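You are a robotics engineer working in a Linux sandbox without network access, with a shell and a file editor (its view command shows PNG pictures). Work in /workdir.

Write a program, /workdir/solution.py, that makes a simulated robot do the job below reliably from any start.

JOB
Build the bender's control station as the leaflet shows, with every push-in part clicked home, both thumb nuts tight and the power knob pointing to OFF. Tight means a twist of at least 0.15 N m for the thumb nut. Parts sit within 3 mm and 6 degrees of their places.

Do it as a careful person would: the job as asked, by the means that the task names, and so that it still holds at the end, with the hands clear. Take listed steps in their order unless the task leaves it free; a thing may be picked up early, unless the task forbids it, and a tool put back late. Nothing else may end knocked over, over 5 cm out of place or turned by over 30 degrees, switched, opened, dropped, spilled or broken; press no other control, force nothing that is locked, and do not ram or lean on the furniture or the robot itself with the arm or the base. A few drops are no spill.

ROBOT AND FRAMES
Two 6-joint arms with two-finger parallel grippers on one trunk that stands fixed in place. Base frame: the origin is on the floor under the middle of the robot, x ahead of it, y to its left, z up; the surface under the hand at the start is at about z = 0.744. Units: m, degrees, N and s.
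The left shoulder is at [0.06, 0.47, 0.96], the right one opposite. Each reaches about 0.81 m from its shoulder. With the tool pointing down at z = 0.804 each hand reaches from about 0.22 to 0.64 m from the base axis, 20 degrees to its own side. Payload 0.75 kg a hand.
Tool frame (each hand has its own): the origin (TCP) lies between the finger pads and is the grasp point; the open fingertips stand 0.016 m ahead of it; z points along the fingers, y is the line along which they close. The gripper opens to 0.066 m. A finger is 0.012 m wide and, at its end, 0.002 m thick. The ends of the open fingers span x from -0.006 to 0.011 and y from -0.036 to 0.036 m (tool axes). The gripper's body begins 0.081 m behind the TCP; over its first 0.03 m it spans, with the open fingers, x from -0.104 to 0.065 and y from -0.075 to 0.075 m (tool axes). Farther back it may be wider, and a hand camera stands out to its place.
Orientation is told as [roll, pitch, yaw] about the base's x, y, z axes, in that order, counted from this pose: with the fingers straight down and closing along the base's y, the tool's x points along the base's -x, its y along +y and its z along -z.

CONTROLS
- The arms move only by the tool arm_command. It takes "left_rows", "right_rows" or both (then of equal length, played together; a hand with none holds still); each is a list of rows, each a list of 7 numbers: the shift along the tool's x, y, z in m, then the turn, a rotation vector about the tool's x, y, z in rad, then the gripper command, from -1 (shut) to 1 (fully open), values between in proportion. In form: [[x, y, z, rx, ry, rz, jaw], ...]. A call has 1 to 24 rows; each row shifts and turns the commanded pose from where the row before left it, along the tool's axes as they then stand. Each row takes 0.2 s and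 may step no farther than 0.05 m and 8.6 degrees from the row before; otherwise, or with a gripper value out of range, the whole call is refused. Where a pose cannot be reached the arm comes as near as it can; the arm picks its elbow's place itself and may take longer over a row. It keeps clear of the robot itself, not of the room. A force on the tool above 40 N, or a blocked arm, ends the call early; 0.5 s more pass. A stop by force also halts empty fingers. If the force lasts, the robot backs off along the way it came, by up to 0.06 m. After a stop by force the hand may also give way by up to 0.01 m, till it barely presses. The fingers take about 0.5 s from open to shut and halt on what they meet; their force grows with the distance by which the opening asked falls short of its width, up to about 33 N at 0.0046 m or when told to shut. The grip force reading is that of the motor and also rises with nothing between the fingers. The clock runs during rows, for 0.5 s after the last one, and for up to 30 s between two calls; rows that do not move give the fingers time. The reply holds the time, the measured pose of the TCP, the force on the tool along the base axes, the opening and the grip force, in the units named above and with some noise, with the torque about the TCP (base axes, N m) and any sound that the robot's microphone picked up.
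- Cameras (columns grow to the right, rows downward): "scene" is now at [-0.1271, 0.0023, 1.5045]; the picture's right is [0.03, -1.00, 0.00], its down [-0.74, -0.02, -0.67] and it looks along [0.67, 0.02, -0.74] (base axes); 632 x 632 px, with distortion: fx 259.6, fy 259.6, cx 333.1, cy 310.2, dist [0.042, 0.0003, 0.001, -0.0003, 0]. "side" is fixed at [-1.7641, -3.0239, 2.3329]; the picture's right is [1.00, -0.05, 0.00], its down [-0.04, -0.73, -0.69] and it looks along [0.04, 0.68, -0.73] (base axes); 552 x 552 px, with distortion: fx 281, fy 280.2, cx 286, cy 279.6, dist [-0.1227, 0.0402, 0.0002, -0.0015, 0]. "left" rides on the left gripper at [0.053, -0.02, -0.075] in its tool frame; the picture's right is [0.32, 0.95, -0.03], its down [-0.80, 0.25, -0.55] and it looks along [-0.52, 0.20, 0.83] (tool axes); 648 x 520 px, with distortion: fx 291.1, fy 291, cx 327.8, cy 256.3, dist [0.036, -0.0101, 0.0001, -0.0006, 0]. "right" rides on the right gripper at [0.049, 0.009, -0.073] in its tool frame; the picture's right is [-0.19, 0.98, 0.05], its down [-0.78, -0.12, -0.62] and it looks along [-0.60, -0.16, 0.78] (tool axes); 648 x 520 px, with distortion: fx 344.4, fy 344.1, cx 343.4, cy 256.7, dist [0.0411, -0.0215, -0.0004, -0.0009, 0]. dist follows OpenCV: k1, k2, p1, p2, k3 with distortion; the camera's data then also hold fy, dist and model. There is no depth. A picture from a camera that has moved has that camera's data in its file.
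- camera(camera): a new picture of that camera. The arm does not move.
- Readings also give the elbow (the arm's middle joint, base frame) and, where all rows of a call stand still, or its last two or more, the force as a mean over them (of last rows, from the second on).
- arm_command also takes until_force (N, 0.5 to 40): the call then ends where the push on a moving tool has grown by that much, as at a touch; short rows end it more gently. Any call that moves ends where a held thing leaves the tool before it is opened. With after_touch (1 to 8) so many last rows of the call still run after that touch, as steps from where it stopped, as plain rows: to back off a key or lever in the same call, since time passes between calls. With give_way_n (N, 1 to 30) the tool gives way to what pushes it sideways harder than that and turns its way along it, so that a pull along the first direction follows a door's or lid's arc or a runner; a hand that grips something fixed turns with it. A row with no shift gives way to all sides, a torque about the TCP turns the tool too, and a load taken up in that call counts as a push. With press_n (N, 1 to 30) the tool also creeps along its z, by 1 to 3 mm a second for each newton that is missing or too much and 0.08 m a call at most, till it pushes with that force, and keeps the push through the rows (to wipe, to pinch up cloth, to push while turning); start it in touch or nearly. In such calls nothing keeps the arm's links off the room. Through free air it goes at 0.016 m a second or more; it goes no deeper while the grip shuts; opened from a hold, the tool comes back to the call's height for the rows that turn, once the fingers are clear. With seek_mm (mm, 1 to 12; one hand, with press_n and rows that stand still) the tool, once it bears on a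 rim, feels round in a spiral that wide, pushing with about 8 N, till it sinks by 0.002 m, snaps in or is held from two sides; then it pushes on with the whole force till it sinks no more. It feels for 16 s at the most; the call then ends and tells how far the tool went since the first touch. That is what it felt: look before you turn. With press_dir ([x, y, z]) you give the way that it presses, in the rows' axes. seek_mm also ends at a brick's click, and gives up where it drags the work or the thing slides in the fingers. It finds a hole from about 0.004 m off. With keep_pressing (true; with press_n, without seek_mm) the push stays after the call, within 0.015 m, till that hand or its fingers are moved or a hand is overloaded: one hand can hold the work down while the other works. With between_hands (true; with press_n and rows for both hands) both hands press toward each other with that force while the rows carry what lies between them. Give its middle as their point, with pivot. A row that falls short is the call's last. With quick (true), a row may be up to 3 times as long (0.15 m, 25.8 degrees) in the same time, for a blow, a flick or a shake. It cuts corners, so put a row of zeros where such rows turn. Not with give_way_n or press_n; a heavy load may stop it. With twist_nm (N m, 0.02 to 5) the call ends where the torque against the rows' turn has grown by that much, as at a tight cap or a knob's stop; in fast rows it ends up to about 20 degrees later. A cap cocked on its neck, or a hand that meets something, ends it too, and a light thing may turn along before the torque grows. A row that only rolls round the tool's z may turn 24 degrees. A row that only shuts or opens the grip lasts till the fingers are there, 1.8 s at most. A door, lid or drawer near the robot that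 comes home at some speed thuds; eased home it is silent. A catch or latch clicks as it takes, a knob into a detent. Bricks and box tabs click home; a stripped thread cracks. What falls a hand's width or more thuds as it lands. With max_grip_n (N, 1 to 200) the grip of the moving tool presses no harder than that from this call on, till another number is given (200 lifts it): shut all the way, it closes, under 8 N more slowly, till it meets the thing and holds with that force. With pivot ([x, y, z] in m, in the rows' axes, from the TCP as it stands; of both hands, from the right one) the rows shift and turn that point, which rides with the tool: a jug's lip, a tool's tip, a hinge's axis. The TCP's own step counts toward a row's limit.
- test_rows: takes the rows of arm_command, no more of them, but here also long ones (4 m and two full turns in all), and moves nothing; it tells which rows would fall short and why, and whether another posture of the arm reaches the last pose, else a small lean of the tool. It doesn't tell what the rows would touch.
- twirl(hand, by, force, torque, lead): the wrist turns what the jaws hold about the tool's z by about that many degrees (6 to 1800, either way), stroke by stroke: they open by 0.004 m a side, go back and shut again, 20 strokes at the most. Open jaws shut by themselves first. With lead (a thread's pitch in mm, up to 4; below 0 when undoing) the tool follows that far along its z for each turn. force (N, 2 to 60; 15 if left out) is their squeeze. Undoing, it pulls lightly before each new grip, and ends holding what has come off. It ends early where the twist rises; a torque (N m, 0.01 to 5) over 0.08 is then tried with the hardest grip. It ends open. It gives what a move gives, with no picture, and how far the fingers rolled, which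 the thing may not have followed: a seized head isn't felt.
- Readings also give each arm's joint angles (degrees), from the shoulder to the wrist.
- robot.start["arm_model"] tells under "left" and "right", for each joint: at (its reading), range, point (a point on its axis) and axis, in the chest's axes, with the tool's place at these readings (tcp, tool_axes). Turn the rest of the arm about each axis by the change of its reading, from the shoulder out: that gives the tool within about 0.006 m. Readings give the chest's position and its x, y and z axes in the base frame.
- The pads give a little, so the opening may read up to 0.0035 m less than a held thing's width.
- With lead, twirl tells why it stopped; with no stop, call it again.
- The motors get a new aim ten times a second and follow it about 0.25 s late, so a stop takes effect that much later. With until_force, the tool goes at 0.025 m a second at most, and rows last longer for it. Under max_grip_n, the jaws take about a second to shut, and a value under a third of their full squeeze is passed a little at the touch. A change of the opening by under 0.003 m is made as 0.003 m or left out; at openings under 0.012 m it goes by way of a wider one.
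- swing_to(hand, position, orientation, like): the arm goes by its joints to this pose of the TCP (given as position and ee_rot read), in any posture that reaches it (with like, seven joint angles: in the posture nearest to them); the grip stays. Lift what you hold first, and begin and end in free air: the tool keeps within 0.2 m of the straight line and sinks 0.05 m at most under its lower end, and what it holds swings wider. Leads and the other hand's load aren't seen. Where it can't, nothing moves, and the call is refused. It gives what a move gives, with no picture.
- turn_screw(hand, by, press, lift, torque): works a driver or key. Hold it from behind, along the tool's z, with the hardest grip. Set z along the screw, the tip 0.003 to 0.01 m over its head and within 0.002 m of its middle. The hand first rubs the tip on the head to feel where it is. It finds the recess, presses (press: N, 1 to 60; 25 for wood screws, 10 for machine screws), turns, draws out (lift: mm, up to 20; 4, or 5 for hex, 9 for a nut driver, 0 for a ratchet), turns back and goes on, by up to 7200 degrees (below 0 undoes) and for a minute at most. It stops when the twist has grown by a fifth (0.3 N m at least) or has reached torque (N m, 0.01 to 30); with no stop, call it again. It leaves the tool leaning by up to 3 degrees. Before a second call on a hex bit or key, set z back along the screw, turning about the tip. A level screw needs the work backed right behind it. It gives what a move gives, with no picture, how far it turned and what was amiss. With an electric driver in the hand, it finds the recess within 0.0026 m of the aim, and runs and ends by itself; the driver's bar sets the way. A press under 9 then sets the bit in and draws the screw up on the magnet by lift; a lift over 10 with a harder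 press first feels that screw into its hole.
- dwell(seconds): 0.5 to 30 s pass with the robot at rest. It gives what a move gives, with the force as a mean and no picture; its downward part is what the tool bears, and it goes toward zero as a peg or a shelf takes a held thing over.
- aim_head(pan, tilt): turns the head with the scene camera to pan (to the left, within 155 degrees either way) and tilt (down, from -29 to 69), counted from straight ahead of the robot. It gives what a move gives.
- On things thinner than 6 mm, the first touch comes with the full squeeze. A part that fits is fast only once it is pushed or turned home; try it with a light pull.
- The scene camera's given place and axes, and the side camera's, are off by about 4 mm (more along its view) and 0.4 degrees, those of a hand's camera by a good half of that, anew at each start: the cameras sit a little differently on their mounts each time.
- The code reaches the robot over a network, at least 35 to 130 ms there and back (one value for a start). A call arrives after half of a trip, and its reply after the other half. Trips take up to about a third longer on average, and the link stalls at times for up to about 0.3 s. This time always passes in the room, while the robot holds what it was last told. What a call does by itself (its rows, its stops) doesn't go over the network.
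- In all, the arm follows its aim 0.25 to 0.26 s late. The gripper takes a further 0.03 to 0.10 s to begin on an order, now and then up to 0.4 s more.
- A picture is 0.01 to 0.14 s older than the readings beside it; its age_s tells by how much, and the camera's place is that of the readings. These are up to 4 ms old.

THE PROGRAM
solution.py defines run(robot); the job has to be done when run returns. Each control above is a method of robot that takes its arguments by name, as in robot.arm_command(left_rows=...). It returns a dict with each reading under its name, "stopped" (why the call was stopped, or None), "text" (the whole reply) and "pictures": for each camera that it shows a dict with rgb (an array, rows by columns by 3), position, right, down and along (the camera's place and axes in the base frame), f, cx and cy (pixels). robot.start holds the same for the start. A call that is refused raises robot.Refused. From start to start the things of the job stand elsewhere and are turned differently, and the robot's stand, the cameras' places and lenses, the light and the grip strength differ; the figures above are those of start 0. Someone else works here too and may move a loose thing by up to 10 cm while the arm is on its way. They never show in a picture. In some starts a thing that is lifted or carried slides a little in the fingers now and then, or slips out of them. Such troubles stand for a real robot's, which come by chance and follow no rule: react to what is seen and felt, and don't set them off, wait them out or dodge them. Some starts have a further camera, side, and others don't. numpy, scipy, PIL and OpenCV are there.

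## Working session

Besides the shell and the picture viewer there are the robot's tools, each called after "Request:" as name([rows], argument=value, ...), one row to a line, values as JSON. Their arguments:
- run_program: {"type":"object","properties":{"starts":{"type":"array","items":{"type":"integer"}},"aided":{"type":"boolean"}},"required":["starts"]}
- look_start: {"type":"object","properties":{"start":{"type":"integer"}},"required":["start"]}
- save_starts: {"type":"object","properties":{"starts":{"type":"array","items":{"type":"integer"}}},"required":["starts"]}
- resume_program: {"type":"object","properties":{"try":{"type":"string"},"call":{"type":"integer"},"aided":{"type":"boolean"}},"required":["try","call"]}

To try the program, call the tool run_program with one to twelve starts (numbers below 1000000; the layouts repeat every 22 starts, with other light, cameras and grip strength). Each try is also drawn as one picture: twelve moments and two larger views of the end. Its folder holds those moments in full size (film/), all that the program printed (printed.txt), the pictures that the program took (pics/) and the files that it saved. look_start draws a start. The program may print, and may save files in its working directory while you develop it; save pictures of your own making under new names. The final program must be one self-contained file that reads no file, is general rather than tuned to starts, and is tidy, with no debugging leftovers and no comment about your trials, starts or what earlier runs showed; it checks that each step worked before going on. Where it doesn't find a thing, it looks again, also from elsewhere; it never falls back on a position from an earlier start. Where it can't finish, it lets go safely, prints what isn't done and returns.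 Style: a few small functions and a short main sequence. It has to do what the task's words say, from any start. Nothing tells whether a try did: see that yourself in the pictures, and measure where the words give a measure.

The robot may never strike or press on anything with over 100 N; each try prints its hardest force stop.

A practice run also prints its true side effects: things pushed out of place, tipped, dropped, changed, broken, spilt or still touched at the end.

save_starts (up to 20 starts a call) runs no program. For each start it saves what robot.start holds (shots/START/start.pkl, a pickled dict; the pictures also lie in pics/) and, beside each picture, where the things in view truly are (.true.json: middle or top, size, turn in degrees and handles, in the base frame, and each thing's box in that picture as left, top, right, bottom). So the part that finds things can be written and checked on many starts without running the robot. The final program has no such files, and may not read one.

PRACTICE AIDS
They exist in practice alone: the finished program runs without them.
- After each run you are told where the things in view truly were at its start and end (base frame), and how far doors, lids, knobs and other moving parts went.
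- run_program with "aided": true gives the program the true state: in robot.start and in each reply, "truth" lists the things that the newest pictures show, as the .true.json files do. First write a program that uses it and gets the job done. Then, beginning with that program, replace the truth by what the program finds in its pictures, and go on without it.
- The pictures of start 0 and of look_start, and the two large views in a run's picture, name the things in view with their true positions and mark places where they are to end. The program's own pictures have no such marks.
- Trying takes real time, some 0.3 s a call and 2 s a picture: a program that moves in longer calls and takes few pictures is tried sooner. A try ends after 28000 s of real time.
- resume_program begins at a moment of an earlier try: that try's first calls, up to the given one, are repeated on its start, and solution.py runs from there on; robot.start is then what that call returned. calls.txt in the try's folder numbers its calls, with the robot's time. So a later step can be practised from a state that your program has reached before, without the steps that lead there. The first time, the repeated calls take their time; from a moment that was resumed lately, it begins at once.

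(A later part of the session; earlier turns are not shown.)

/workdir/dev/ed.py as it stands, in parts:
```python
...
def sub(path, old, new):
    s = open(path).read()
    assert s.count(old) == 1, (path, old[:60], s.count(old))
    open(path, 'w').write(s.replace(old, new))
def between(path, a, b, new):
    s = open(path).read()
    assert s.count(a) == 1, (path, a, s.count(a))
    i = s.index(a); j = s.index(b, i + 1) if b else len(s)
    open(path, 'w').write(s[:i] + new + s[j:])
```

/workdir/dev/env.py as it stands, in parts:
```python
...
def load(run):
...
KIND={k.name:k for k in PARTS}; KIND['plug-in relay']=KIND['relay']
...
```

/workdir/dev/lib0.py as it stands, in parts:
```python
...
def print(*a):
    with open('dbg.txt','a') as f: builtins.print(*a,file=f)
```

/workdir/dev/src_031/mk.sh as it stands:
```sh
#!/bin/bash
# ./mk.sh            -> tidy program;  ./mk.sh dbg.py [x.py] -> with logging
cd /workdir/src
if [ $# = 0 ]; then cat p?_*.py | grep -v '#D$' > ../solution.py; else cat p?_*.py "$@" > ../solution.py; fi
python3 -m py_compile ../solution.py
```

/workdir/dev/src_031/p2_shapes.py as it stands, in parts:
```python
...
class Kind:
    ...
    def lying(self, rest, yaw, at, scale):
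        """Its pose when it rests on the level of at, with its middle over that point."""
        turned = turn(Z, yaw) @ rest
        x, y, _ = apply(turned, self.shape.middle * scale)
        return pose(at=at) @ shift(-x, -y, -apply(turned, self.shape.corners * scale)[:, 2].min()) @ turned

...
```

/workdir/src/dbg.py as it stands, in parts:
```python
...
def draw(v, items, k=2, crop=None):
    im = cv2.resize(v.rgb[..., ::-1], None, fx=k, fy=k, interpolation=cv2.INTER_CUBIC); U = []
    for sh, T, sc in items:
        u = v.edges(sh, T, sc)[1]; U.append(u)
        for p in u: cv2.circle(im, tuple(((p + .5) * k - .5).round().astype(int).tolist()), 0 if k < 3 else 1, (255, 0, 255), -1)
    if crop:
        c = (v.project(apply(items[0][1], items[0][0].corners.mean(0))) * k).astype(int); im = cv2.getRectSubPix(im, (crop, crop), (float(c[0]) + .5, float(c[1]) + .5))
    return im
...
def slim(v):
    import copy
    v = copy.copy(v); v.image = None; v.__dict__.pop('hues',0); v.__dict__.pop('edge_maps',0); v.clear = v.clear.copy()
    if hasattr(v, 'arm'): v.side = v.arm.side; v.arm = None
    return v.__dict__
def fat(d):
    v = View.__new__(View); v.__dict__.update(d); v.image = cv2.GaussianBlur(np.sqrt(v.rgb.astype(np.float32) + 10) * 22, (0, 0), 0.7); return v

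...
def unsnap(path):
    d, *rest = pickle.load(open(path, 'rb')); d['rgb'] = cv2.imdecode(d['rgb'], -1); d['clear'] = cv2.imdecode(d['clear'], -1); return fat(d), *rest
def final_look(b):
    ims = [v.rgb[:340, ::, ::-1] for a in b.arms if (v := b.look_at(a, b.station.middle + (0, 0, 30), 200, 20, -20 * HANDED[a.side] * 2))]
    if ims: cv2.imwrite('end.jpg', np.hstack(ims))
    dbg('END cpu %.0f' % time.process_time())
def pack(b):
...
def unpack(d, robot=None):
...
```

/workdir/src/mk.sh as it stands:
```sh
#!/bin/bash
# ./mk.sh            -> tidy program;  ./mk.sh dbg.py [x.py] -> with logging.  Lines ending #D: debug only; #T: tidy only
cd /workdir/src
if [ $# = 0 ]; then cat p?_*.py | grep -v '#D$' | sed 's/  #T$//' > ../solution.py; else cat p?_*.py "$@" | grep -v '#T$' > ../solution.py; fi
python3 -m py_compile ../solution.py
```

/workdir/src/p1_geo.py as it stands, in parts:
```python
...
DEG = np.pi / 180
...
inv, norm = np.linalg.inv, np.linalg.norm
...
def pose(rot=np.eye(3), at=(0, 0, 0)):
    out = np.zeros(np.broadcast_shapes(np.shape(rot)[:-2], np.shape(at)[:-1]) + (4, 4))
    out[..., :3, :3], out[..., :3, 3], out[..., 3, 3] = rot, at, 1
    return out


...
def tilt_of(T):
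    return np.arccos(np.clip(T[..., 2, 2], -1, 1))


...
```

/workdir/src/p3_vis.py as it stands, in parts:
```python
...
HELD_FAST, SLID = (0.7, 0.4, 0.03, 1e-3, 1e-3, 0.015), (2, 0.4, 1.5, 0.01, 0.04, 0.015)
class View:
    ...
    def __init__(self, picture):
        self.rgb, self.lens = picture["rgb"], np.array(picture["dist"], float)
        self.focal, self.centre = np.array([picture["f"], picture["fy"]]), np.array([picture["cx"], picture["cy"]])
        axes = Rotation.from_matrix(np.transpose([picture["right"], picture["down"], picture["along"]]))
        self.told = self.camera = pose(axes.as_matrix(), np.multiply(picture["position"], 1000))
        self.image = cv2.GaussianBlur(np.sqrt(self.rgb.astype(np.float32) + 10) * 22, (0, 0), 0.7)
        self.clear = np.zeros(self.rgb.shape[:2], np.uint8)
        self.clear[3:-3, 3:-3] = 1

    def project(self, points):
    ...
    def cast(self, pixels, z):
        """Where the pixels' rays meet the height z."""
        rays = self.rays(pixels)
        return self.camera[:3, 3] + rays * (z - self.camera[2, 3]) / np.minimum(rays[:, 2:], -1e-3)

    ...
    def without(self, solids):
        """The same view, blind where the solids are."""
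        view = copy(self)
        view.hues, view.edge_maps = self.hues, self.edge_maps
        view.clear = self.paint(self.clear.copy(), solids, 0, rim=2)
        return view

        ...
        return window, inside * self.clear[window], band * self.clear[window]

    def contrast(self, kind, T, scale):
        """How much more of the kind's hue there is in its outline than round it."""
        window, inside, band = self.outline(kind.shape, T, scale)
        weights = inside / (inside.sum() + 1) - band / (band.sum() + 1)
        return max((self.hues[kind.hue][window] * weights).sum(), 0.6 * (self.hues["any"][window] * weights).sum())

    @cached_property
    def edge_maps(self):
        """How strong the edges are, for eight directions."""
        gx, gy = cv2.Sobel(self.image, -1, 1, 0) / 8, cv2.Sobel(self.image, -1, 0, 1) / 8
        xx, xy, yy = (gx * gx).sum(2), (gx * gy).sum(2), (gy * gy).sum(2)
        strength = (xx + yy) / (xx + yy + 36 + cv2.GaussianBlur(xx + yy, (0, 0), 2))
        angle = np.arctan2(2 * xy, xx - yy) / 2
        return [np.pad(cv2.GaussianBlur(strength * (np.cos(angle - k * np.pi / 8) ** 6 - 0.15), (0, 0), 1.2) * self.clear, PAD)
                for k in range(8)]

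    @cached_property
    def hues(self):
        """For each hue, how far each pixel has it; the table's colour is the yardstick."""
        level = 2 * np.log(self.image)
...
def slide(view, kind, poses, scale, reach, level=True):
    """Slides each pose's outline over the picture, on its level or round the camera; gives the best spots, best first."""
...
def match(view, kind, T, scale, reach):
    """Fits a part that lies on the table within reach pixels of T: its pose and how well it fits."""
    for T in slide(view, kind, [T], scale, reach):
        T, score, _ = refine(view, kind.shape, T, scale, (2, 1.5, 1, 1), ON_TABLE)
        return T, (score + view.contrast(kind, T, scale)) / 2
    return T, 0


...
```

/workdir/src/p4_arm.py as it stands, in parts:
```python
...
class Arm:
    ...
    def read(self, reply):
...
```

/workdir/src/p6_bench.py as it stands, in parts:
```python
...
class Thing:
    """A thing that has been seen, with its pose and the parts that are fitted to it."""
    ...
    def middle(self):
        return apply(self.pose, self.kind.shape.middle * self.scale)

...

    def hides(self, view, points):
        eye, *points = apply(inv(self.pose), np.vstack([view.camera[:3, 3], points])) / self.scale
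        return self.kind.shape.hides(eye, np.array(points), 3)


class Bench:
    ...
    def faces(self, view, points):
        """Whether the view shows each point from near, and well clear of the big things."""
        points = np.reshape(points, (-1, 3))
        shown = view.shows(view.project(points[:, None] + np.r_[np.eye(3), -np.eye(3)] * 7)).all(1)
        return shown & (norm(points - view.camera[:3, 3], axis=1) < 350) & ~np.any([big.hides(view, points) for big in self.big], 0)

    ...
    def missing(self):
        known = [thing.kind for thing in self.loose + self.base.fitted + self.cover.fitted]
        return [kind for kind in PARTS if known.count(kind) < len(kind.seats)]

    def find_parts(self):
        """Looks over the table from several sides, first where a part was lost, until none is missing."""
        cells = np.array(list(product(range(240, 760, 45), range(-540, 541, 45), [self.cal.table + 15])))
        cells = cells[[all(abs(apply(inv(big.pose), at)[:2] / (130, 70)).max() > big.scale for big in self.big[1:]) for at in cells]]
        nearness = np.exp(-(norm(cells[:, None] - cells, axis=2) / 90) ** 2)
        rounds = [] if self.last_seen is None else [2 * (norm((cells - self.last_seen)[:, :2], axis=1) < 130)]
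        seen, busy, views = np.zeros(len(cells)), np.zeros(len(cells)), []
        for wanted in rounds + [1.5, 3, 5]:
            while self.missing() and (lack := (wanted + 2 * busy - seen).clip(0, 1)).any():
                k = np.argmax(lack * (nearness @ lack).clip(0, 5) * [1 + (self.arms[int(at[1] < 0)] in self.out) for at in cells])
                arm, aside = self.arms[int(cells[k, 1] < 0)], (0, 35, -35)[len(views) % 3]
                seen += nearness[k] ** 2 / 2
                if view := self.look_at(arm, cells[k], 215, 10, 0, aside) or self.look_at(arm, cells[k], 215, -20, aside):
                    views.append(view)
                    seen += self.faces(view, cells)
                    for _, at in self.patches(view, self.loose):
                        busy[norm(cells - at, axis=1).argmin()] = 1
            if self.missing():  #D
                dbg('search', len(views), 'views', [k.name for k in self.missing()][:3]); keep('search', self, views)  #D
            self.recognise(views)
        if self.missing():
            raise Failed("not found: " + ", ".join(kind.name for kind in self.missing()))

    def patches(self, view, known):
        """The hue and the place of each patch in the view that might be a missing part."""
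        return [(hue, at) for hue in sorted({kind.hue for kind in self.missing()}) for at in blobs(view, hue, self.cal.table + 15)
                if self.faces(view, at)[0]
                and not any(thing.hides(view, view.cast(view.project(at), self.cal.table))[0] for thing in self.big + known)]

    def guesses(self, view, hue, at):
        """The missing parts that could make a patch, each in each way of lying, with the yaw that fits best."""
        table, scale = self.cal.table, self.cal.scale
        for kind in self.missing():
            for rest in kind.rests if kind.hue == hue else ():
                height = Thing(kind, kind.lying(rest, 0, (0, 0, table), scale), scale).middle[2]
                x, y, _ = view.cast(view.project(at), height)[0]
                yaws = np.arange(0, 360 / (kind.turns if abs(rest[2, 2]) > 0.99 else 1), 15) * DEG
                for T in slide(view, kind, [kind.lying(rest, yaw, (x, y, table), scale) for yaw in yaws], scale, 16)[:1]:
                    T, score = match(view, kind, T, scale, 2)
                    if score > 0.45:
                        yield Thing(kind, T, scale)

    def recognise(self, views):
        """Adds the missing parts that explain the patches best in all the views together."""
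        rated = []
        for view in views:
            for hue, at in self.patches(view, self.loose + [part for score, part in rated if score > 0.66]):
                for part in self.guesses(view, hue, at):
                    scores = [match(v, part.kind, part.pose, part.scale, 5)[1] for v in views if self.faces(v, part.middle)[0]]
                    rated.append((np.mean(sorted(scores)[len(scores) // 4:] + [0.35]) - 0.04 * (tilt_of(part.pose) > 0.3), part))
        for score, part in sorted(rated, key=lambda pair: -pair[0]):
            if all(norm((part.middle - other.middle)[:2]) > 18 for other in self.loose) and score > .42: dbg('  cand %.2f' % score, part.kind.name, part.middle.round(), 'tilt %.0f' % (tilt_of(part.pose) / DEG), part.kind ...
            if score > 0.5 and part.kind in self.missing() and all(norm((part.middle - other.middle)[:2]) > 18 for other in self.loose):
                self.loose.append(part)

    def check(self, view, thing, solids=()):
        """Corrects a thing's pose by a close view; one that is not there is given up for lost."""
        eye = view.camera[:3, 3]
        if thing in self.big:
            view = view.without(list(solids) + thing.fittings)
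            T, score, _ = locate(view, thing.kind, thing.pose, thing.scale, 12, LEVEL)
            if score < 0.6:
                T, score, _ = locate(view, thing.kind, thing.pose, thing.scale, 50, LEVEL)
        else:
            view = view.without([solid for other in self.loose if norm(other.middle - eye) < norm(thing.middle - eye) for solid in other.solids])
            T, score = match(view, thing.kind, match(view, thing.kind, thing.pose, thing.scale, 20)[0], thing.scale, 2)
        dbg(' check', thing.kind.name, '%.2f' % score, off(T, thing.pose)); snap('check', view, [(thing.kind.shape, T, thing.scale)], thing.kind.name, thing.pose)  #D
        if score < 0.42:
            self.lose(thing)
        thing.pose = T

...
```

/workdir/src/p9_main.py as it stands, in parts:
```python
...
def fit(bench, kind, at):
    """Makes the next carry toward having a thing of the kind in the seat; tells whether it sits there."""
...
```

```bash
cd /workdir/dev; python3 - <<'EOF'
from ed import *
sub('p3_vis.py', "        self.image = cv2.GaussianBlur(np.sqrt(self.rgb.astype(np.float32) + 10) * 22, (0, 0), 0.7)\n", "")
sub('p3_vis.py', '''    @cached_property
    def edge_maps(self):''', '''    @cached_property
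    def image(self):
        return cv2.GaussianBlur(np.sqrt(self.rgb.astype(np.float32) + 10) * 22, (0, 0), 0.7)

    @cached_property
    def edge_maps(self):''')
sub('p3_vis.py', "        view.hues, view.edge_maps = self.hues, self.edge_maps\n", "        view.image, view.hues, view.edge_maps = self.image, self.hues, self.edge_maps\n")
sub('p6_bench.py', "                    views.append(view)\n", "                    views.append(copy(view))\n")
between('p6_bench.py', "    def guesses(self", "    def check(self", '''    def guesses(self, view, hue, at):
        """The missing parts that could make a patch, each in each way of lying, with how well they fit."""
        table, scale = self.cal.table, self.cal.scale
        for kind in self.missing():
            for rest in kind.rests if kind.hue == hue else ():
                height = Thing(kind, kind.lying(rest, 0, (0, 0, table), scale), scale).middle[2]
                x, y, _ = view.cast(view.project(at), height)[0]
                yaws = np.arange(0, 360 / (kind.turns if abs(rest[2, 2]) > 0.99 else 1), 15) * DEG
                for T in slide(view, kind, [kind.lying(rest, yaw, (x, y, table), scale) for yaw in yaws], scale, 16)[:1]:
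                    T, score = match(view, kind, T, scale, 2)
                    if score > 0.45:
                        yield score, Thing(kind, T, scale)

    def recognise(self, views):
        """Adds the missing parts that explain the patches best in all the views together. Works on copies, to save memory."""
        guessed, scores = [], {}
        for view in map(copy, views):
            for hue, at in self.patches(view, self.loose):
                guessed += self.guesses(view, hue, at)
        for _, part in sorted(guessed, key=lambda guess: -guess[0]):
            if sum(part.near(other) and part.kind is other.kind and part.pose[2, :3] @ other.pose[2, :3] > 0.99 for other in scores) < 2:
                scores[part] = []
        for view in map(copy, views):
            for part in scores:
                if self.faces(view, part.middle)[0]:
                    scores[part].append(match(view, part.kind, part.pose, part.scale, 5)[1])
        rating = {part: np.mean(sorted(its)[len(its) // 4:] + [0.35]) - 0.04 * (tilt_of(part.pose) > 0.3) for part, its in scores.items()}
        for part in sorted(rating, key=rating.get, reverse=True):
            if not any(map(part.near, self.loose)) and rating[part] > .42: dbg('  cand %.2f' % rating[part], part.kind.name, part.middle.round(), 'tilt %.0f' % (tilt_of(part.pose) / DEG), len(scores[part]), part.kind in self.missing())  #D
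            if rating[part] > 0.5 and part.kind in self.missing() and not any(map(part.near, self.loose)):
                self.loose.append(part)

''')
sub('p6_bench.py', '''    def hides(self, view, points):''', '''    def near(self, other):
        return norm((self.middle - other.middle)[:2]) < 18

    def hides(self, view, points):''')
sub('dbg.py', "v = copy.copy(v); v.image = None; ", "v = copy.copy(v); v.__dict__.pop('image', 0); ")
sub('dbg.py', "v.__dict__.update(d); v.image = cv2.GaussianBlur(np.sqrt(v.rgb.astype(np.float32) + 10) * 22, (0, 0), 0.7); return v", "v.__dict__.update(d); v.__dict__.pop('image', 0); return v")
sub('dbg.py', "dbg('END cpu %.0f' % time.process_time())", "import resource; dbg('END cpu %.0f' % time.process_time(), 'MB', resource.getrusage(0).ru_maxrss // 1024)")
EOF
cat > t6.py <<'EOF'
exec(open('/workdir/dev/env.py').read())
import resource
for r in sys.argv[1:]:
    d,V=pickle.load(open(sorted(glob.glob(f'/workdir/runs/{r}/search*.pkl'))[0],'rb')); b=unpack(d); V=[fat(v) for v in V]; L=[]
    dbg=lambda *a: L.append(a)
    t=time.time(); b.recognise(V); print(r,len(V),'views',len(b.loose),'parts','%.0f s'%(time.time()-t),'peak MB',resource.getrusage(0).ru_maxrss//1024)
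    print('; '.join(f"{a[0][7:]} {a[1]} n{a[4]}"+(' '+a[3] if a[3]!='tilt 0' else '')+('' if a[5] else f' EXTRA {a[2]}') for a in L))
EOF
export OMP_NUM_THREADS=1; (python3 t6.py 032_start73 032_start67 > /tmp/a.txt 2>&1 &  python3 t6.py 032_start69 031_start44; wait; cat /tmp/a.txt)
```

```text
032_start69 75 views 16 parts 92 s peak MB 237
0.75 stop button cap n4; 0.71 thumb nut n4; 0.71 green button cap n8; 0.71 lamp lens n3; 0.70 thumb nut n3; 0.70 relay n5; 0.70 power knob n13; 0.69 green contact block n7; 0.68 relay n7; 0.67 green contact block n6; 0.65 fuse carrier n11; 0.63 fuse carrier n8; 0.62 pilot bulb n6; 0.59 black button cap n2; 0.56 red contact block n5; 0.54 fuse carrier n7; 0.44 fuse carrier n2 EXTRA [196. 407. 758.]; 0.44 fuse carrier n2 EXTRA [196. 407. 758.]
031_start44 57 views 16 parts 81 s peak MB 262
0.80 lamp lens n8; 0.77 fuse carrier n9; 0.77 green contact block n12; 0.75 thumb nut n4; 0.74 stop button cap n4; 0.74 fuse carrier n7; 0.74 green contact block n12; 0.74 red contact block n7; 0.73 thumb nut n5; 0.73 fuse carrier n7; 0.72 green button cap n4; 0.69 relay n5; 0.66 relay n4; 0.64 black button cap n6; 0.63 pilot bulb n5; 0.58 power knob n5
032_start73 57 views 16 parts 65 s peak MB 214
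0.77 lamp lens n5; 0.75 thumb nut n5; 0.72 thumb nut n4; 0.72 green button cap n8; 0.69 stop button cap n4; 0.69 relay n7; 0.68 fuse carrier n4; 0.68 relay n4; 0.66 pilot bulb n3; 0.66 fuse carrier n3; 0.65 fuse carrier n4; 0.65 red contact block n5; 0.63 black button cap n5; 0.61 green contact block n3; 0.61 green contact block n2; 0.59 power knob n6
032_start67 68 views 16 parts 126 s peak MB 253
0.78 thumb nut n6; 0.77 thumb nut n5; 0.73 green button cap n5; 0.73 green contact block n10; 0.72 lamp lens n3; 0.70 stop button cap n3; 0.70 green contact block n6; 0.69 relay n7; 0.67 fuse carrier n7; 0.66 red contact block n6; 0.66 fuse carrier n7; 0.65 pilot bulb n4; 0.65 relay n9; 0.64 fuse carrier n6; 0.62 black button cap n5; 0.55 power knob n8
```

```bash
cd /workdir/dev; python3 - <<'EOF'
from ed import *
sub('p6_bench.py', "            for hue, at in self.patches(view, self.loose):\n                guessed", "            for hue, at in self.patches(view, self.loose + [part for score, part in guessed if score > 0.76]):\n                guessed")
sub('p6_bench.py', "rounds = [] if self.last_seen is None else [2 * (norm((cells - self.last_seen)[:, :2], axis=1) < 130)]", "rounds = [] if self.last_seen is None else [(2 * (norm((cells - self.last_seen)[:, :2], axis=1) < 130), 0.52)]")
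sub('p6_bench.py', "for wanted in rounds + [1.5, 3, 5]:", "for wanted, least in rounds + [(1.5, 0.5), (3, 0.47), (4, 0.44)]:")
sub('p6_bench.py', "self.recognise(views)", "self.recognise(views, least)")
sub('p6_bench.py', "def recognise(self, views):", "def recognise(self, views, least):")
sub('p6_bench.py', "if rating[part] > 0.5 and", "if rating[part] > least and")
EOF
sed -i 's/b.recognise(V)/b.recognise(V,.5)/' t6.py
export OMP_NUM_THREADS=1; (python3 t6.py 032_start67 > /tmp/a.txt 2>&1 &  python3 t6.py 032_start69; wait; cat /tmp/a.txt); cd ../src; ./mk.sh dbg.py
```

```text
032_start69 75 views 16 parts 70 s peak MB 237
0.75 stop button cap n4; 0.71 thumb nut n4; 0.71 green button cap n8; 0.71 lamp lens n3; 0.70 thumb nut n3; 0.70 relay n5; 0.69 green contact block n7; 0.68 relay n7; 0.68 power knob n13; 0.67 green contact block n6; 0.65 fuse carrier n11; 0.63 fuse carrier n8; 0.62 pilot bulb n6; 0.59 black button cap n2; 0.56 red contact block n5; 0.54 fuse carrier n7; 0.44 fuse carrier n2 EXTRA [196. 407. 758.]; 0.44 fuse carrier n2 EXTRA [196. 407. 758.]
032_start67 68 views 16 parts 104 s peak MB 229
0.78 thumb nut n6; 0.77 thumb nut n5; 0.73 green button cap n5; 0.73 green contact block n11; 0.72 lamp lens n3; 0.70 stop button cap n3; 0.70 green contact block n6; 0.69 relay n7; 0.67 fuse carrier n7; 0.66 fuse carrier n7; 0.66 red contact block n5; 0.65 pilot bulb n4; 0.65 relay n9; 0.62 black button cap n5; 0.61 fuse carrier n6; 0.55 power knob n8
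```

Request:
run_program(starts=[67,68,69,70,71,73])

```text
start 67: the program ran to its end; ended at 1775 s after 950 calls; force stops 1, the hardest at 40 N; side effects: none; picture: runs/033_start67/film.png
truly, at the start (base frame, m): control station base middle [0.448, 0.147, 0.78], turned -79.0 degrees; control station cover middle [0.508, 0.463, 0.778], turned -87.0 degrees; plug-in relay middle [0.552, -0.142, 0.763], turned -60.0 degrees; plug-in relay middle [0.623, -0.101, 0.763], turned -89.0 degrees; fuse carrier middle [0.533, -0.054, 0.757], turned -53.0 degrees; fuse carrier middle [0.415, -0.032, 0.757], turned 108.0 degrees; fuse carrier middle [0.703, -0.219, 0.757], turned 5.0 degrees; green contact block middle [0.572, -0.086, 0.761], turned 105.0 degrees; green contact block middle [0.638, -0.184, 0.761], turned 35.0 degrees; red contact block middle [0.372, -0.07, 0.761], turned -106.0 degrees; green button cap middle [0.47, -0.202, 0.752], turned -64.0 degrees; black button cap middle [0.518, -0.111, 0.752], turned -89.0 degrees; stop button cap middle [0.435, -0.095, 0.757], turned -64.0 degrees; power knob middle [0.57, 0.009, 0.756], turned -100.0 degrees; pilot bulb middle [0.374, 0.375, 0.752], turned -71.0 degrees; lamp lens middle [0.249, 0.48, 0.753], turned -86.0 degrees
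truly, at the end (base frame, m): control station base middle [0.322, -0.004, 0.78], turned -77.0 degrees; control station cover middle [0.322, -0.004, 0.785], turned -76.0 degrees; green button cap middle [0.47, -0.202, 0.752], turned -64.0 degrees; black button cap middle [0.518, -0.111, 0.752], turned -89.0 degrees; stop button cap middle [0.46, -0.141, 0.757], turned -65.0 degrees; power knob middle [0.57, 0.009, 0.756], turned -100.0 degrees; pilot bulb middle [0.374, 0.375, 0.752], turned -71.0 degrees; lamp lens middle [0.249, 0.48, 0.753], turned -86.0 degrees; thumb nut middle [0.33, 0.109, 0.82], turned -102.0 degrees; thumb nut middle [0.399, -0.419, 0.749], turned -83.0 degrees
The fuse carrier was not heard to click home.
Stopped, as row 1 steps farther than a row can; nothing moved. Not done: thumb nut, pilot bulb, lamp lens, power knob, green button cap, black button cap, stop button cap

start 68: the program ran to its end; ended at 1251 s after 642 calls; force stops 0; side effects: none; picture: runs/033_start68/film.png
truly, at the start (base frame, m): control station base middle [0.515, -0.081, 0.784], turned -113.0 degrees; control station cover middle [0.707, 0.172, 0.783], turned -99.0 degrees; plug-in relay middle [0.436, -0.454, 0.768], turned -175.0 degrees; plug-in relay middle [0.427, -0.327, 0.768], turned -9.0 degrees; fuse carrier middle [0.361, -0.117, 0.762], turned 59.0 degrees; fuse carrier middle [0.534, -0.37, 0.762], turned -94.0 degrees; fuse carrier middle [0.459, -0.387, 0.762], turned -94.0 degrees; green contact block middle [0.37, -0.289, 0.765], turned 71.0 degrees; green contact block middle [0.64, -0.305, 0.765], turned -41.0 degrees; red contact block middle [0.46, -0.271, 0.765], turned -105.0 degrees; green button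 cap middle [0.353, -0.422, 0.757], turned -118.0 degrees; black button cap middle [0.434, -0.495, 0.757], turned -113.0 degrees; stop button cap middle [0.571, -0.323, 0.762], turned -55.0 degrees; power knob middle [0.538, -0.432, 0.761], turned -75.0 degrees; pilot bulb middle [0.529, 0.138, 0.756], turned -88.0 degrees; lamp lens middle [0.467, 0.276, 0.758], turned -89.0 degrees
truly, at the end (base frame, m): control station base middle [0.301, 0.006, 0.784], turned -86.0 degrees; control station cover middle [0.302, 0.007, 0.79], turned -86.0 degrees; green button cap middle [0.353, -0.422, 0.757], turned -118.0 degrees; black button cap middle [0.434, -0.495, 0.757], turned -113.0 degrees; stop button cap middle [0.571, -0.323, 0.762], turned -55.0 degrees; power knob middle [0.538, -0.432, 0.761], turned -75.0 degrees; lamp lens middle [0.467, 0.276, 0.758], turned -89.0 degrees; thumb nut middle [0.475, 0.152, 0.754], turned -119.0 degrees; thumb nut middle [0.471, 0.212, 0.754], turned -140.0 degrees
Stopped, as row 1 steps farther than a row can; nothing moved. Not done: thumb nut, thumb nut, pilot bulb, lamp lens, power knob, green button cap, black button cap, stop button cap

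start 69: the program ran to its end; ended at 1942 s after 1028 calls; force stops 0; side effects: none; picture: runs/033_start69/film.png
truly, at the start (base frame, m): control station base middle [0.526, 0.007, 0.78], turned -73.0 degrees; control station cover middle [0.602, 0.304, 0.779], turned -112.0 degrees; plug-in relay middle [0.56, -0.178, 0.764], turned -109.0 degrees; plug-in relay middle [0.513, -0.287, 0.764], turned 24.0 degrees; fuse carrier middle [0.608, -0.273, 0.758], turned 175.0 degrees; fuse carrier middle [0.6, -0.224, 0.758], turned -107.0 degrees; fuse carrier middle [0.66, -0.251, 0.758], turned 179.0 degrees; green contact block middle [0.338, -0.122, 0.762], turned -113.0 degrees; green contact block middle [0.379, -0.208, 0.762], turned -102.0 degrees; red contact block middle [0.396, -0.316, 0.762], turned -81.0 degrees; green button cap middle [0.403, 0.331, 0.753], turned -88.0 degrees; black button cap middle [0.464, 0.248, 0.753], turned -90.0 degrees; stop button cap middle [0.596, -0.37, 0.758], turned -118.0 degrees; power knob middle [0.635, -0.181, 0.757], turned -80.0 degrees; pilot bulb middle [0.515, -0.359, 0.753], turned -80.0 degrees; lamp lens middle [0.393, -0.14, 0.754], turned -99.0 degrees
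truly, at the end (base frame, m): control station base middle [0.295, -0.005, 0.78], turned -85.0 degrees; control station cover middle [0.295, -0.006, 0.785], turned -85.0 degrees; green button cap middle [0.27, 0.016, 0.823], turned -111.0 degrees; black button cap middle [0.274, -0.031, 0.823], turned -57.0 degrees; stop button cap middle [0.278, -0.078, 0.828], turned 175.0 degrees; power knob middle [0.267, 0.063, 0.827], turned -83.0 degrees; lamp lens middle [0.331, -0.002, 0.827], turned -1.0 degrees; thumb nut middle [0.32, 0.103, 0.819], turned 161.0 degrees; thumb nut middle [0.338, -0.107, 0.819], turned -91.0 degrees
The control station is built.

start 70: the program ran to its end; ended at 1864 s after 991 calls; force stops 0; side effects: none; picture: runs/033_start70/film.png
truly, at the start (base frame, m): control station base middle [0.472, 0.18, 0.785], turned -69.0 degrees; control station cover middle [0.583, 0.371, 0.784], turned -83.0 degrees; plug-in relay middle [0.673, 0.154, 0.769], turned -97.0 degrees; plug-in relay middle [0.636, 0.01, 0.769], turned -80.0 degrees; fuse carrier middle [0.539, -0.038, 0.763], turned -98.0 degrees; fuse carrier middle [0.382, 0.313, 0.763], turned 66.0 degrees; fuse carrier middle [0.45, 0.516, 0.763], turned 146.0 degrees; green contact block middle [0.389, -0.106, 0.766], turned -57.0 degrees; green contact block middle [0.477, -0.099, 0.766], turned -72.0 degrees; red contact block middle [0.391, -0.012, 0.766], turned -95.0 degrees; green button cap middle [0.493, -0.138, 0.758], turned -30.0 degrees; black button cap middle [0.714, -0.189, 0.758], turned -85.0 degrees; stop button cap middle [0.459, -0.215, 0.763], turned -98.0 degrees; power knob middle [0.593, -0.115, 0.762], turned -56.0 degrees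; pilot bulb middle [0.667, -0.067, 0.758], turned -64.0 degrees; lamp lens middle [0.624, -0.066, 0.759], turned -89.0 degrees
truly, at the end (base frame, m): 
Stopped, as row 1 steps farther than a row can; nothing moved. Not done: thumb nut, pilot bulb, lamp lens, power knob, green button cap, black button cap, stop button cap

start 71: the program ran to its end; ended at 1401 s after 708 calls; force stops 0; side effects: none; picture: runs/033_start71/film.png
truly, at the start (base frame, m): control station base middle [0.574, -0.019, 0.769], turned -105.0 degrees; control station cover middle [0.629, 0.256, 0.768], turned -104.0 degrees; plug-in relay middle [0.595, -0.188, 0.754], turned -102.0 degrees; plug-in relay middle [0.395, -0.238, 0.754], turned 6.0 degrees; fuse carrier middle [0.443, -0.258, 0.749], turned -52.0 degrees; fuse carrier middle [0.356, -0.073, 0.749], turned 71.0 degrees; fuse carrier middle [0.419, 0.326, 0.749], turned -115.0 degrees; green contact block middle [0.529, -0.243, 0.752], turned 70.0 degrees; green contact block middle [0.697, -0.296, 0.752], turned -113.0 degrees; red contact block middle [0.584, -0.29, 0.752], turned -170.0 degrees; green button cap middle [0.389, -0.369, 0.744], turned -110.0 degrees; black button cap middle [0.54, -0.332, 0.744], turned -124.0 degrees; stop button cap middle [0.64, -0.352, 0.749], turned -138.0 degrees; power knob middle [0.484, -0.305, 0.748], turned -89.0 degrees; pilot bulb middle [0.411, 0.378, 0.744], turned -124.0 degrees; lamp lens middle [0.521, -0.173, 0.745], turned -115.0 degrees
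truly, at the end (base frame, m): control station base middle [0.332, 0.006, 0.769], turned -87.0 degrees; control station cover middle [0.333, 0.005, 0.774], turned -87.0 degrees; green button cap middle [0.389, -0.369, 0.744], turned -110.0 degrees; black button cap middle [0.54, -0.332, 0.744], turned -124.0 degrees; stop button cap middle [0.64, -0.352, 0.749], turned -138.0 degrees; power knob middle [0.484, -0.305, 0.748], turned -89.0 degrees; pilot bulb middle [0.411, 0.378, 0.744], turned -124.0 degrees; lamp lens middle [0.521, -0.173, 0.745], turned -115.0 degrees; thumb nut middle [0.365, 0.206, 0.741], turned -129.0 degrees; thumb nut middle [0.453, 0.238, 0.741], turned -72.0 degrees
Stopped, as row 1 steps farther than a row can; nothing moved. Not done: thumb nut, thumb nut, pilot bulb, lamp lens, power knob, green button cap, black button cap, stop button cap

start 73: the program ran to its end; ended at 1148 s after 591 calls; force stops 1, the hardest at 48 N; side effects: cs cover is still touched; cs nut2 is still touched; picture: runs/033_start73/film.png
truly, at the start (base frame, m): control station base middle [0.473, -0.016, 0.77], turned -52.0 degrees; control station cover middle [0.613, 0.245, 0.768], turned -80.0 degrees; plug-in relay middle [0.284, -0.174, 0.755], turned -158.0 degrees; plug-in relay middle [0.346, -0.202, 0.755], turned -41.0 degrees; fuse carrier middle [0.317, -0.342, 0.75], turned -19.0 degrees; fuse carrier middle [0.432, -0.344, 0.75], turned -28.0 degrees; fuse carrier middle [0.564, -0.32, 0.75], turned -72.0 degrees; green contact block middle [0.597, -0.215, 0.752], turned -1.0 degrees; green contact block middle [0.545, -0.436, 0.752], turned 73.0 degrees; red contact block middle [0.54, -0.27, 0.752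], turned -129.0 degrees; green button cap middle [0.396, -0.431, 0.745], turned -140.0 degrees; black button cap middle [0.485, -0.266, 0.745], turned -126.0 degrees; stop button cap middle [0.473, -0.202, 0.75], turned -123.0 degrees; power knob middle [0.664, -0.264, 0.749], turned -106.0 degrees; pilot bulb middle [0.485, 0.286, 0.744], turned -116.0 degrees; lamp lens middle [0.473, 0.328, 0.746], turned -131.0 degrees
truly, at the end (base frame, m): control station base middle [0.313, 0.011, 0.77], turned -86.0 degrees; control station cover middle [0.313, 0.01, 0.774], turned -86.0 degrees; green button cap middle [0.396, -0.431, 0.745], turned -140.0 degrees; black button cap middle [0.485, -0.266, 0.745], turned -126.0 degrees; stop button cap middle [0.473, -0.202, 0.75], turned -123.0 degrees; power knob middle [0.664, -0.264, 0.749], turned -106.0 degrees; lamp lens middle [0.473, 0.328, 0.746], turned -131.0 degrees; thumb nut middle [0.37, 0.204, 0.742], turned -103.0 degrees; thumb nut middle [0.356, 0.106, 0.806], turned 51.0 degrees
Stopped, as row 1 steps farther than a row can; nothing moved. Not done: thumb nut, thumb nut, pilot bulb, lamp lens, power knob, green button cap, black button cap, stop button cap
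```

```bash
cat > /workdir/dev/sum.sh <<'EOF'
#!/bin/bash
cd /workdir/runs; for d in $1*; do echo "== $d $(tail -1 $d/calls.txt) $(grep END $d/dbg.txt) snaps $(grep -c 'heard: \(snap\|pop\)' $d/dbg.txt) lands $(grep -c ' land ' $d/dbg.txt)"; tail -3 $d/printed.txt | cut -c1-200; grep -h "TROUBLE\|SLID\|>>" $d/dbg.txt | grep -v "heard: snap\|heard: pop\|torque grew" | cut -c1-150 | head -${2:-10}; done
EOF
chmod +x /workdir/dev/sum.sh; /workdir/dev/sum.sh 033
```

```text
== 033_start67 949 1775.4 s camera  snaps 7 lands 16
The fuse carrier was not heard to click home.
Stopped, as row 1 steps farther than a row can; nothing moved. Not done: thumb nut, pilot bulb, lamp lens, power knob, green button cap, black button cap, stop button cap
[184]  held stop button cap 0.52 0.88 SLID [-1.06 -0.02  0.02] [-1.92 -0.09  1.79 -0.13 -0.41 -0.05] 36.1
[209]  held red contact block 0.49 0.72 SLID [-0.31  0.08 -0.63] [-1.81 -0.16  2.58  0.   -1.22 -0.18] 29.0
[234]  held fuse carrier 0.55 0.72 SLID [-0.11  0.01  0.33] [-0.96 -0.15  1.6   0.17 -1.31  0.01] 12.9
[295]  held relay 0.33 0.68 SLID [-0.08 -0.01  0.46] [-0.46 -0.03  5.12  0.03 -1.63 -0.07] 28.0
[320]  held relay 0.54 0.70 SLID [-0.62 -0.01 -0.17] [-1.72 -0.09 -0.13  0.33 -3.12 -0.38] 28.0
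[325]  held relay 0.48 0.74 SLID [ 0.76  0.21 -0.14] [-0.25 -0.06  3.43  0.17 -0.61  0.48] 28.0
[377]  held fuse carrier 0.53 0.80 SLID [-0.48 -0.07 -0.05] [-0.77  0.02 -0.06 -0.02 -2.7  -0.04] 29.0
[407]  held fuse carrier 0.45 0.64 SLID [-0.91  0.31  0.41] [-1.73  0.34  0.59 -1.1   1.49 -0.25] 12.9
[486]    >> stopped in row 3 (right hand): the force on the tool passed its limit at 40 N (the readings are from after the stop); the commanded pose i
[494] TROUBLE the fuse carrier has moved
== 033_start68 641 1250.9 s arm_command [640] END cpu 131 MB 296 snaps 8 lands 10
Stopped, as row 1 steps farther than a row can; nothing moved. Not done: thumb nut, thumb nut, pilot bulb, lamp lens, power knob, green button cap, black button cap, stop button cap
[194]  held fuse carrier 0.37 0.73 SLID [-0.47  0.11 -0.06] [-1.37  0.12  0.4  -0.09 -3.42  0.15] 28.9
[279]  held relay 0.63 0.79 SLID [-0.43  0.12  0.14] [-1.12 -0.1   2.28 -0.    0.14  0.46] 22.6
[313]  held relay 0.59 0.80 SLID [ 1.01  0.23 -0.39] [-0.79  0.07  6.05 -0.31 -0.83  0.13] 22.6
[350]  held fuse carrier 0.44 0.78 SLID [0.04 0.06 0.31] [-0.62 -0.02  0.62  0.38 -2.45  0.13] 28.9
[384]  held fuse carrier 0.43 0.74 SLID [-0.17  0.1  -0.02] [-0.98  0.05  0.24  0.18 -3.14 -0.02] 28.9
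[413]  held fuse carrier 0.28 0.73 SLID [ 0.11  0.26 -0.6 ] [-1.94 -0.02  0.56  0.04 -3.38  0.39] 28.9
[483]  held green contact block 0.50 0.67 SLID [1.05 0.12 0.  ] [ 0.89 -0.    2.22 -0.48  1.53  0.25] 16.1
[619]    >> left hand out of reach, approached as far as the arm can: row 18 (row 18: joint 6 at its end (1 is at the shoulder); short by 0.001 m and 
[622]    >> left hand out of reach, approached as far as the arm can: row 8 (row 8: joint 6 at its end (1 is at the shoulder); short by 0.001 m and 3.
== 033_start69 1028 1942.1 s arm_command [1027] END cpu 212 MB 344 snaps 14 lands 17
The control station is built.
[218]  held lamp lens 0.58 0.83 SLID [ 0.2  -0.31  0.03] [-0.42 -0.54  2.28  0.12  1.06 -0.09] 26.1
[298]  held relay 0.67 0.84 SLID [-0.47  0.31 -0.68] [-1.13  0.03  2.61  0.32 -0.9   0.02] 22.1
[359]  held fuse carrier 0.46 0.74 SLID [0.69 0.27 0.1 ] [-0.79 -0.33  3.85 -0.19  0.8   0.19] 28.4
[390]  held fuse carrier 0.67 0.88 SLID [1.17 0.14 0.02] [ 0.11  0.13  2.11 -0.03 -0.05  0.34] 28.4
[418]  held fuse carrier 0.70 0.90 SLID [ 1.2   0.05 -0.06] [ 0.22 -0.08  2.6   0.01  0.89 -0.17] 28.4
[454]  held green contact block 0.51 0.68 SLID [ 0.05  0.35 -0.21] [-0.64 -0.04  3.2   0.08  0.66  0.11] 15.8
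[534] TROUBLE the cover is not where it was
[725]  held thumb nut 0.47 0.64 SLID [ 0.74  0.34 -0.04] [-0.85  0.07  2.55  0.07 -0.81 -0.08] 24.8
[855]  held pilot bulb 0.56 0.72 SLID [0.8  0.25 0.  ] [ 1.67  0.42 -2.51  0.38 -1.63 -0.01] 11.6
[882]  held lamp lens 0.57 0.83 SLID [0.93 0.17 0.04] [ 0.18 -0.05  2.44  0.21  0.92 -0.08] 25.7
== 033_start70 990 1864.1 s camera  snaps 8 lands 25
Stopped, as row 1 steps farther than a row can; nothing moved. Not done: thumb nut, pilot bulb, lamp lens, power knob, green button cap, black button cap, stop button cap
[218]  held red contact block 0.54 0.70 SLID [-0.03 -0.04  0.15] [-0.77 -0.41  2.38 -0.11 -0.48  0.48] 15.5
[275]  held relay 0.75 0.92 SLID [-0.27 -0.03  0.09] [-0.87  0.02  0.74  0.08 -0.35  0.07] 26.7
[442] TROUBLE the relay does not go in
[444]  held relay 0.47 0.81 SLID [ 0.68 -0.03 -0.25] [ 3.42  0.19  0.27 -0.28  5.83 -0.59] 21.5
[469]  held relay 0.56 0.76 SLID [-0.27 -0.15  0.86] [-1.16  0.03  2.02 -0.1  -1.08  0.28] 21.5
[474] TROUBLE the base is not where it was
[550]  held fuse carrier 0.43 0.82 SLID [-0.22  0.04 -0.21] [-0.93  0.04  0.54  0.08 -2.68 -0.25] 27.8
[580]  held fuse carrier 0.41 0.79 SLID [-0.36  0.03 -0.1 ] [-1.13  0.05  0.8   0.03 -2.99 -0.23] 27.8
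[678]  held green contact block 0.51 0.66 SLID [ 0.41  0.32 -0.15] [-1.82 -0.25  2.41 -0.07 -1.36 -0.08] 27.8
[715]  held red contact block 0.47 0.66 SLID [ 0.24  0.5  -0.48] [-2.13 -0.23  2.71  0.14 -1.53  0.11] 27.8
== 033_start71 707 1400.7 s arm_command [706] END cpu 132 MB 307 snaps 8 lands 16
Stopped, as row 1 steps farther than a row can; nothing moved. Not done: thumb nut, thumb nut, pilot bulb, lamp lens, power knob, green button cap, black button cap, stop button cap
[197]  held fuse carrier 0.29 0.84 SLID [-0.69  0.24 -1.01] [-1.71  0.11  0.65  0.06 -2.64  0.17] 25.9
[280]  held relay 0.55 0.80 SLID [ 0.11  0.33 -0.37] [-0.73  0.11  1.89  0.22 -0.6  -0.15] 20.3
[312]  held relay 0.55 0.83 SLID [ 0.67  0.18 -0.5 ] [-0.34  0.1   2.02  0.14 -0.73 -0.1 ] 25.1
[344]  held fuse carrier 0.37 0.75 SLID [-0.33  0.29  0.21] [-1.05  0.27  0.41  0.11 -2.82  0.19] 25.9
[374]  held fuse carrier 0.39 0.72 SLID [-0.76  0.27  0.03] [-1.44  0.24  0.03  0.08 -2.98  0.25] 25.9
[405]  held fuse carrier 0.53 0.74 SLID [-0.92  0.17  0.55] [-2.41  0.52  3.71 -0.1   1.24 -0.05] 25.9
[447]  held green contact block 0.48 0.67 SLID [-0.13  0.36 -0.24] [-2.22  0.07  2.76  0.12 -1.33  0.27] 25.9
[504]  held green contact block 0.47 0.68 SLID [ 0.25  0.34 -0.8 ] [-1.47 -0.01  2.54  0.23 -1.09  0.36] 25.9
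[534]  held red contact block 0.40 0.67 SLID [ 0.07  0.43 -0.22] [-2.56  0.31  1.3   0.5  -3.12  1.42] 26.2
[539]  held red contact block 0.20 0.69 SLID [0.44 0.37 0.07] [ 0.19 -0.25  8.88  0.05 -0.77 -0.72] 25.9
== 033_start73 590 1148.1 s arm_command  snaps 8 lands 12
Stopped, as row 1 steps farther than a row can; nothing moved. Not done: thumb nut, thumb nut, pilot bulb, lamp lens, power knob, green button cap, black button cap, stop button cap
[249]  held relay 0.54 0.70 SLID [ 0.04 -0.02  0.61] [-0.6  -0.18  0.7   0.44 -1.13  0.74] 20.1
[273]  held relay 0.62 0.83 SLID [-0.42 -0.03  0.16] [-1.18 -0.48  2.07  0.69 -0.72  0.41] 20.1
[305]  held fuse carrier 0.42 0.73 SLID [-0.2  -0.03  0.09] [-0.66 -0.02 -0.81  0.02 -2.97  0.05] 26.1
[337]  held fuse carrier 0.41 0.62 SLID [-0.22  0.05  0.03] [-0.82  0.06 -0.46  0.1  -2.92 -0.05] 26.1
[371]  held fuse carrier 0.35 0.70 SLID [-0.68  0.11 -0.02] [-1.46  0.03 -0.15  0.03 -2.91  0.45] 26.1
[479]  held red contact block 0.46 0.62 SLID [-0.72  0.02 -0.16] [-2.93 -0.45  2.62 -0.01 -1.35 -0.23] 26.1
[586]    >> left hand out of reach, approached as far as the arm can: row 21 (row 21: joint 6 at its end (1 is at the shoulder); short by 0.001 m and 
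[588]  held thumb nut 0.41 0.59 SLID [ 0.17 -0.22 -0.01] [-2.44  0.06  2.42 -0.1  -4.21 -0.02] 22.4
[589]    >> left hand out of reach, approached as far as the arm can: row 1 (row 1: joint 6 at its end (1 is at the shoulder); short by 0.003 m and 7.
[590]    >> stopped in row 7 (left hand): the force on the tool passed its limit at 48 N (the readings are from after the stop); the commanded pose is
```

```bash
cd /workdir/runs; awk -F'[][]' '$2>=565' 033_start73/dbg.txt | grep -v measure | cut -c1-330 | tail -22; cat ../dev/mont.py; cat > ../dev/t7.py <<'EOF'
exec(open('/workdir/dev/env.py').read())
def firsts(kind, runs='033_*'):
    out=[]
    for d in sorted(glob.glob('/workdir/runs/'+runs)):
        prev=None
        for f in sorted(glob.glob(d+'/e*.pkl'), key=lambda f:(f.split('/')[-1][:5], 'check' in f)):
            x=pickle.load(open(f,'rb'))
            if x[1]==kind and 'held' in f and prev and 'check' in prev[0] and prev[1]==kind: out.append((prev[0],f))
            prev=(f,x[1])
    return out
if __name__=='__main__':
    rows=[]
    for kind in sys.argv[1:]:
        F=firsts(kind); F=F[::max(len(F)//4,1)][:4]; ims=[]
        for c,f in F:
            v,_,guess,T,sc=unsnap(f); ims.append(draw(v,[(KIND[kind].shape,guess,sc)],2.4,380))
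        rows.append(np.hstack(ims+[ims[0]*0]*(4-len(ims))))
    cv2.imwrite('/workdir/v/a.png',np.vstack(rows))
EOF
cd ../dev; python3 t7.py relay "fuse carrier" "green contact block"
```

```text
[567]   land 0 [-0.32 -0.36] 6.8 -> [ 0.43 -0.61] sunk 1.0 -6.5 1.7 [-0.1 -0.6  5.9]
[568]   thread [-0.58 -0.    6.05 -0.04  0.14  0.09] [-2.5  4.5  2.8] -0.01
[569]   thread [ -0.07   0.92   5.85   0.01   0.03 -44.37] [-8.5 10.1  5.3] 0.02
[570]   thread [  1.01   1.21   5.76   0.04  -0.01 -89.75] [-6.6  7.1  3.8] 0.03
[571]   thread [   2.12    0.63    5.66   -0.05   -0.08 -134.59] [-4.8  6.1  1.7] 0.03
[572]   thread [   2.22   -0.25    5.47   -0.17   -0.06 -179.51] [-3.5  4.2  0.9] 0.02
[573]   thread [  1.61  -1.39   5.37   0.34   0.18 135.43] [-2.6  2.4  0.3] 0.04
[574]   thread [ 0.59 -1.83  5.27  0.29  0.15 90.34] [-3.6  2.7 -0.9] -0.03
[575]   pull 3 0.0 -4.2 [-1.5  1.5  1.5]
[576]   pull 5 0.1 -4.2 [-3.4  2.4 -5.2]
[577]   pull 7 0.2 -4.2 [-2.3  2.4 -5.2]
[578]   pull 9 0.9 -4.2 [-3.1  1.1 -5.7]
[579]   pull 11 0.7 -4.2 [-3.   0.6 -6.6]
[586]    >> left hand out of reach, approached as far as the arm can: row 21 (row 21: joint 6 at its end (1 is at the shoulder); short by 0.001 m and 3.0 degrees)
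[588]  held thumb nut 0.41 0.59 SLID [ 0.17 -0.22 -0.01] [-2.44  0.06  2.42 -0.1  -4.21 -0.02] 22.4
[589]    >> left hand out of reach, approached as far as the arm can: row 1 (row 1: joint 6 at its end (1 is at the shoulder); short by 0.003 m and 7.0 degrees)
import sys,cv2,numpy as np,os
def mont(ims,cols,out,scale=1):
    ims=[cv2.resize(i,None,fx=scale,fy=scale,interpolation=cv2.INTER_AREA if scale<1 else cv2.INTER_CUBIC) for i in ims]
    h=max(i.shape[0] for i in ims); w=max(i.shape[1] for i in ims)
    rows=(len(ims)+cols-1)//cols; M=np.zeros((h*rows,w*cols,3),np.uint8)
    for k,i in enumerate(ims): M[k//cols*h:k//cols*h+i.shape[0],k%cols*w:k%cols*w+i.shape[1]]=i
    cv2.imwrite(out,M)
if __name__=='__main__':
    out,cols,scale=sys.argv[1],int(sys.argv[2]),float(sys.argv[3]); ims=[]
    for f in sys.argv[4:]:
        i=cv2.imread(f); cv2.putText(i,os.path.basename(f)[:-4],(5,20),0,0.6,(0,255,255),2); ims.append(i)
    mont(ims,cols,out,scale)
```

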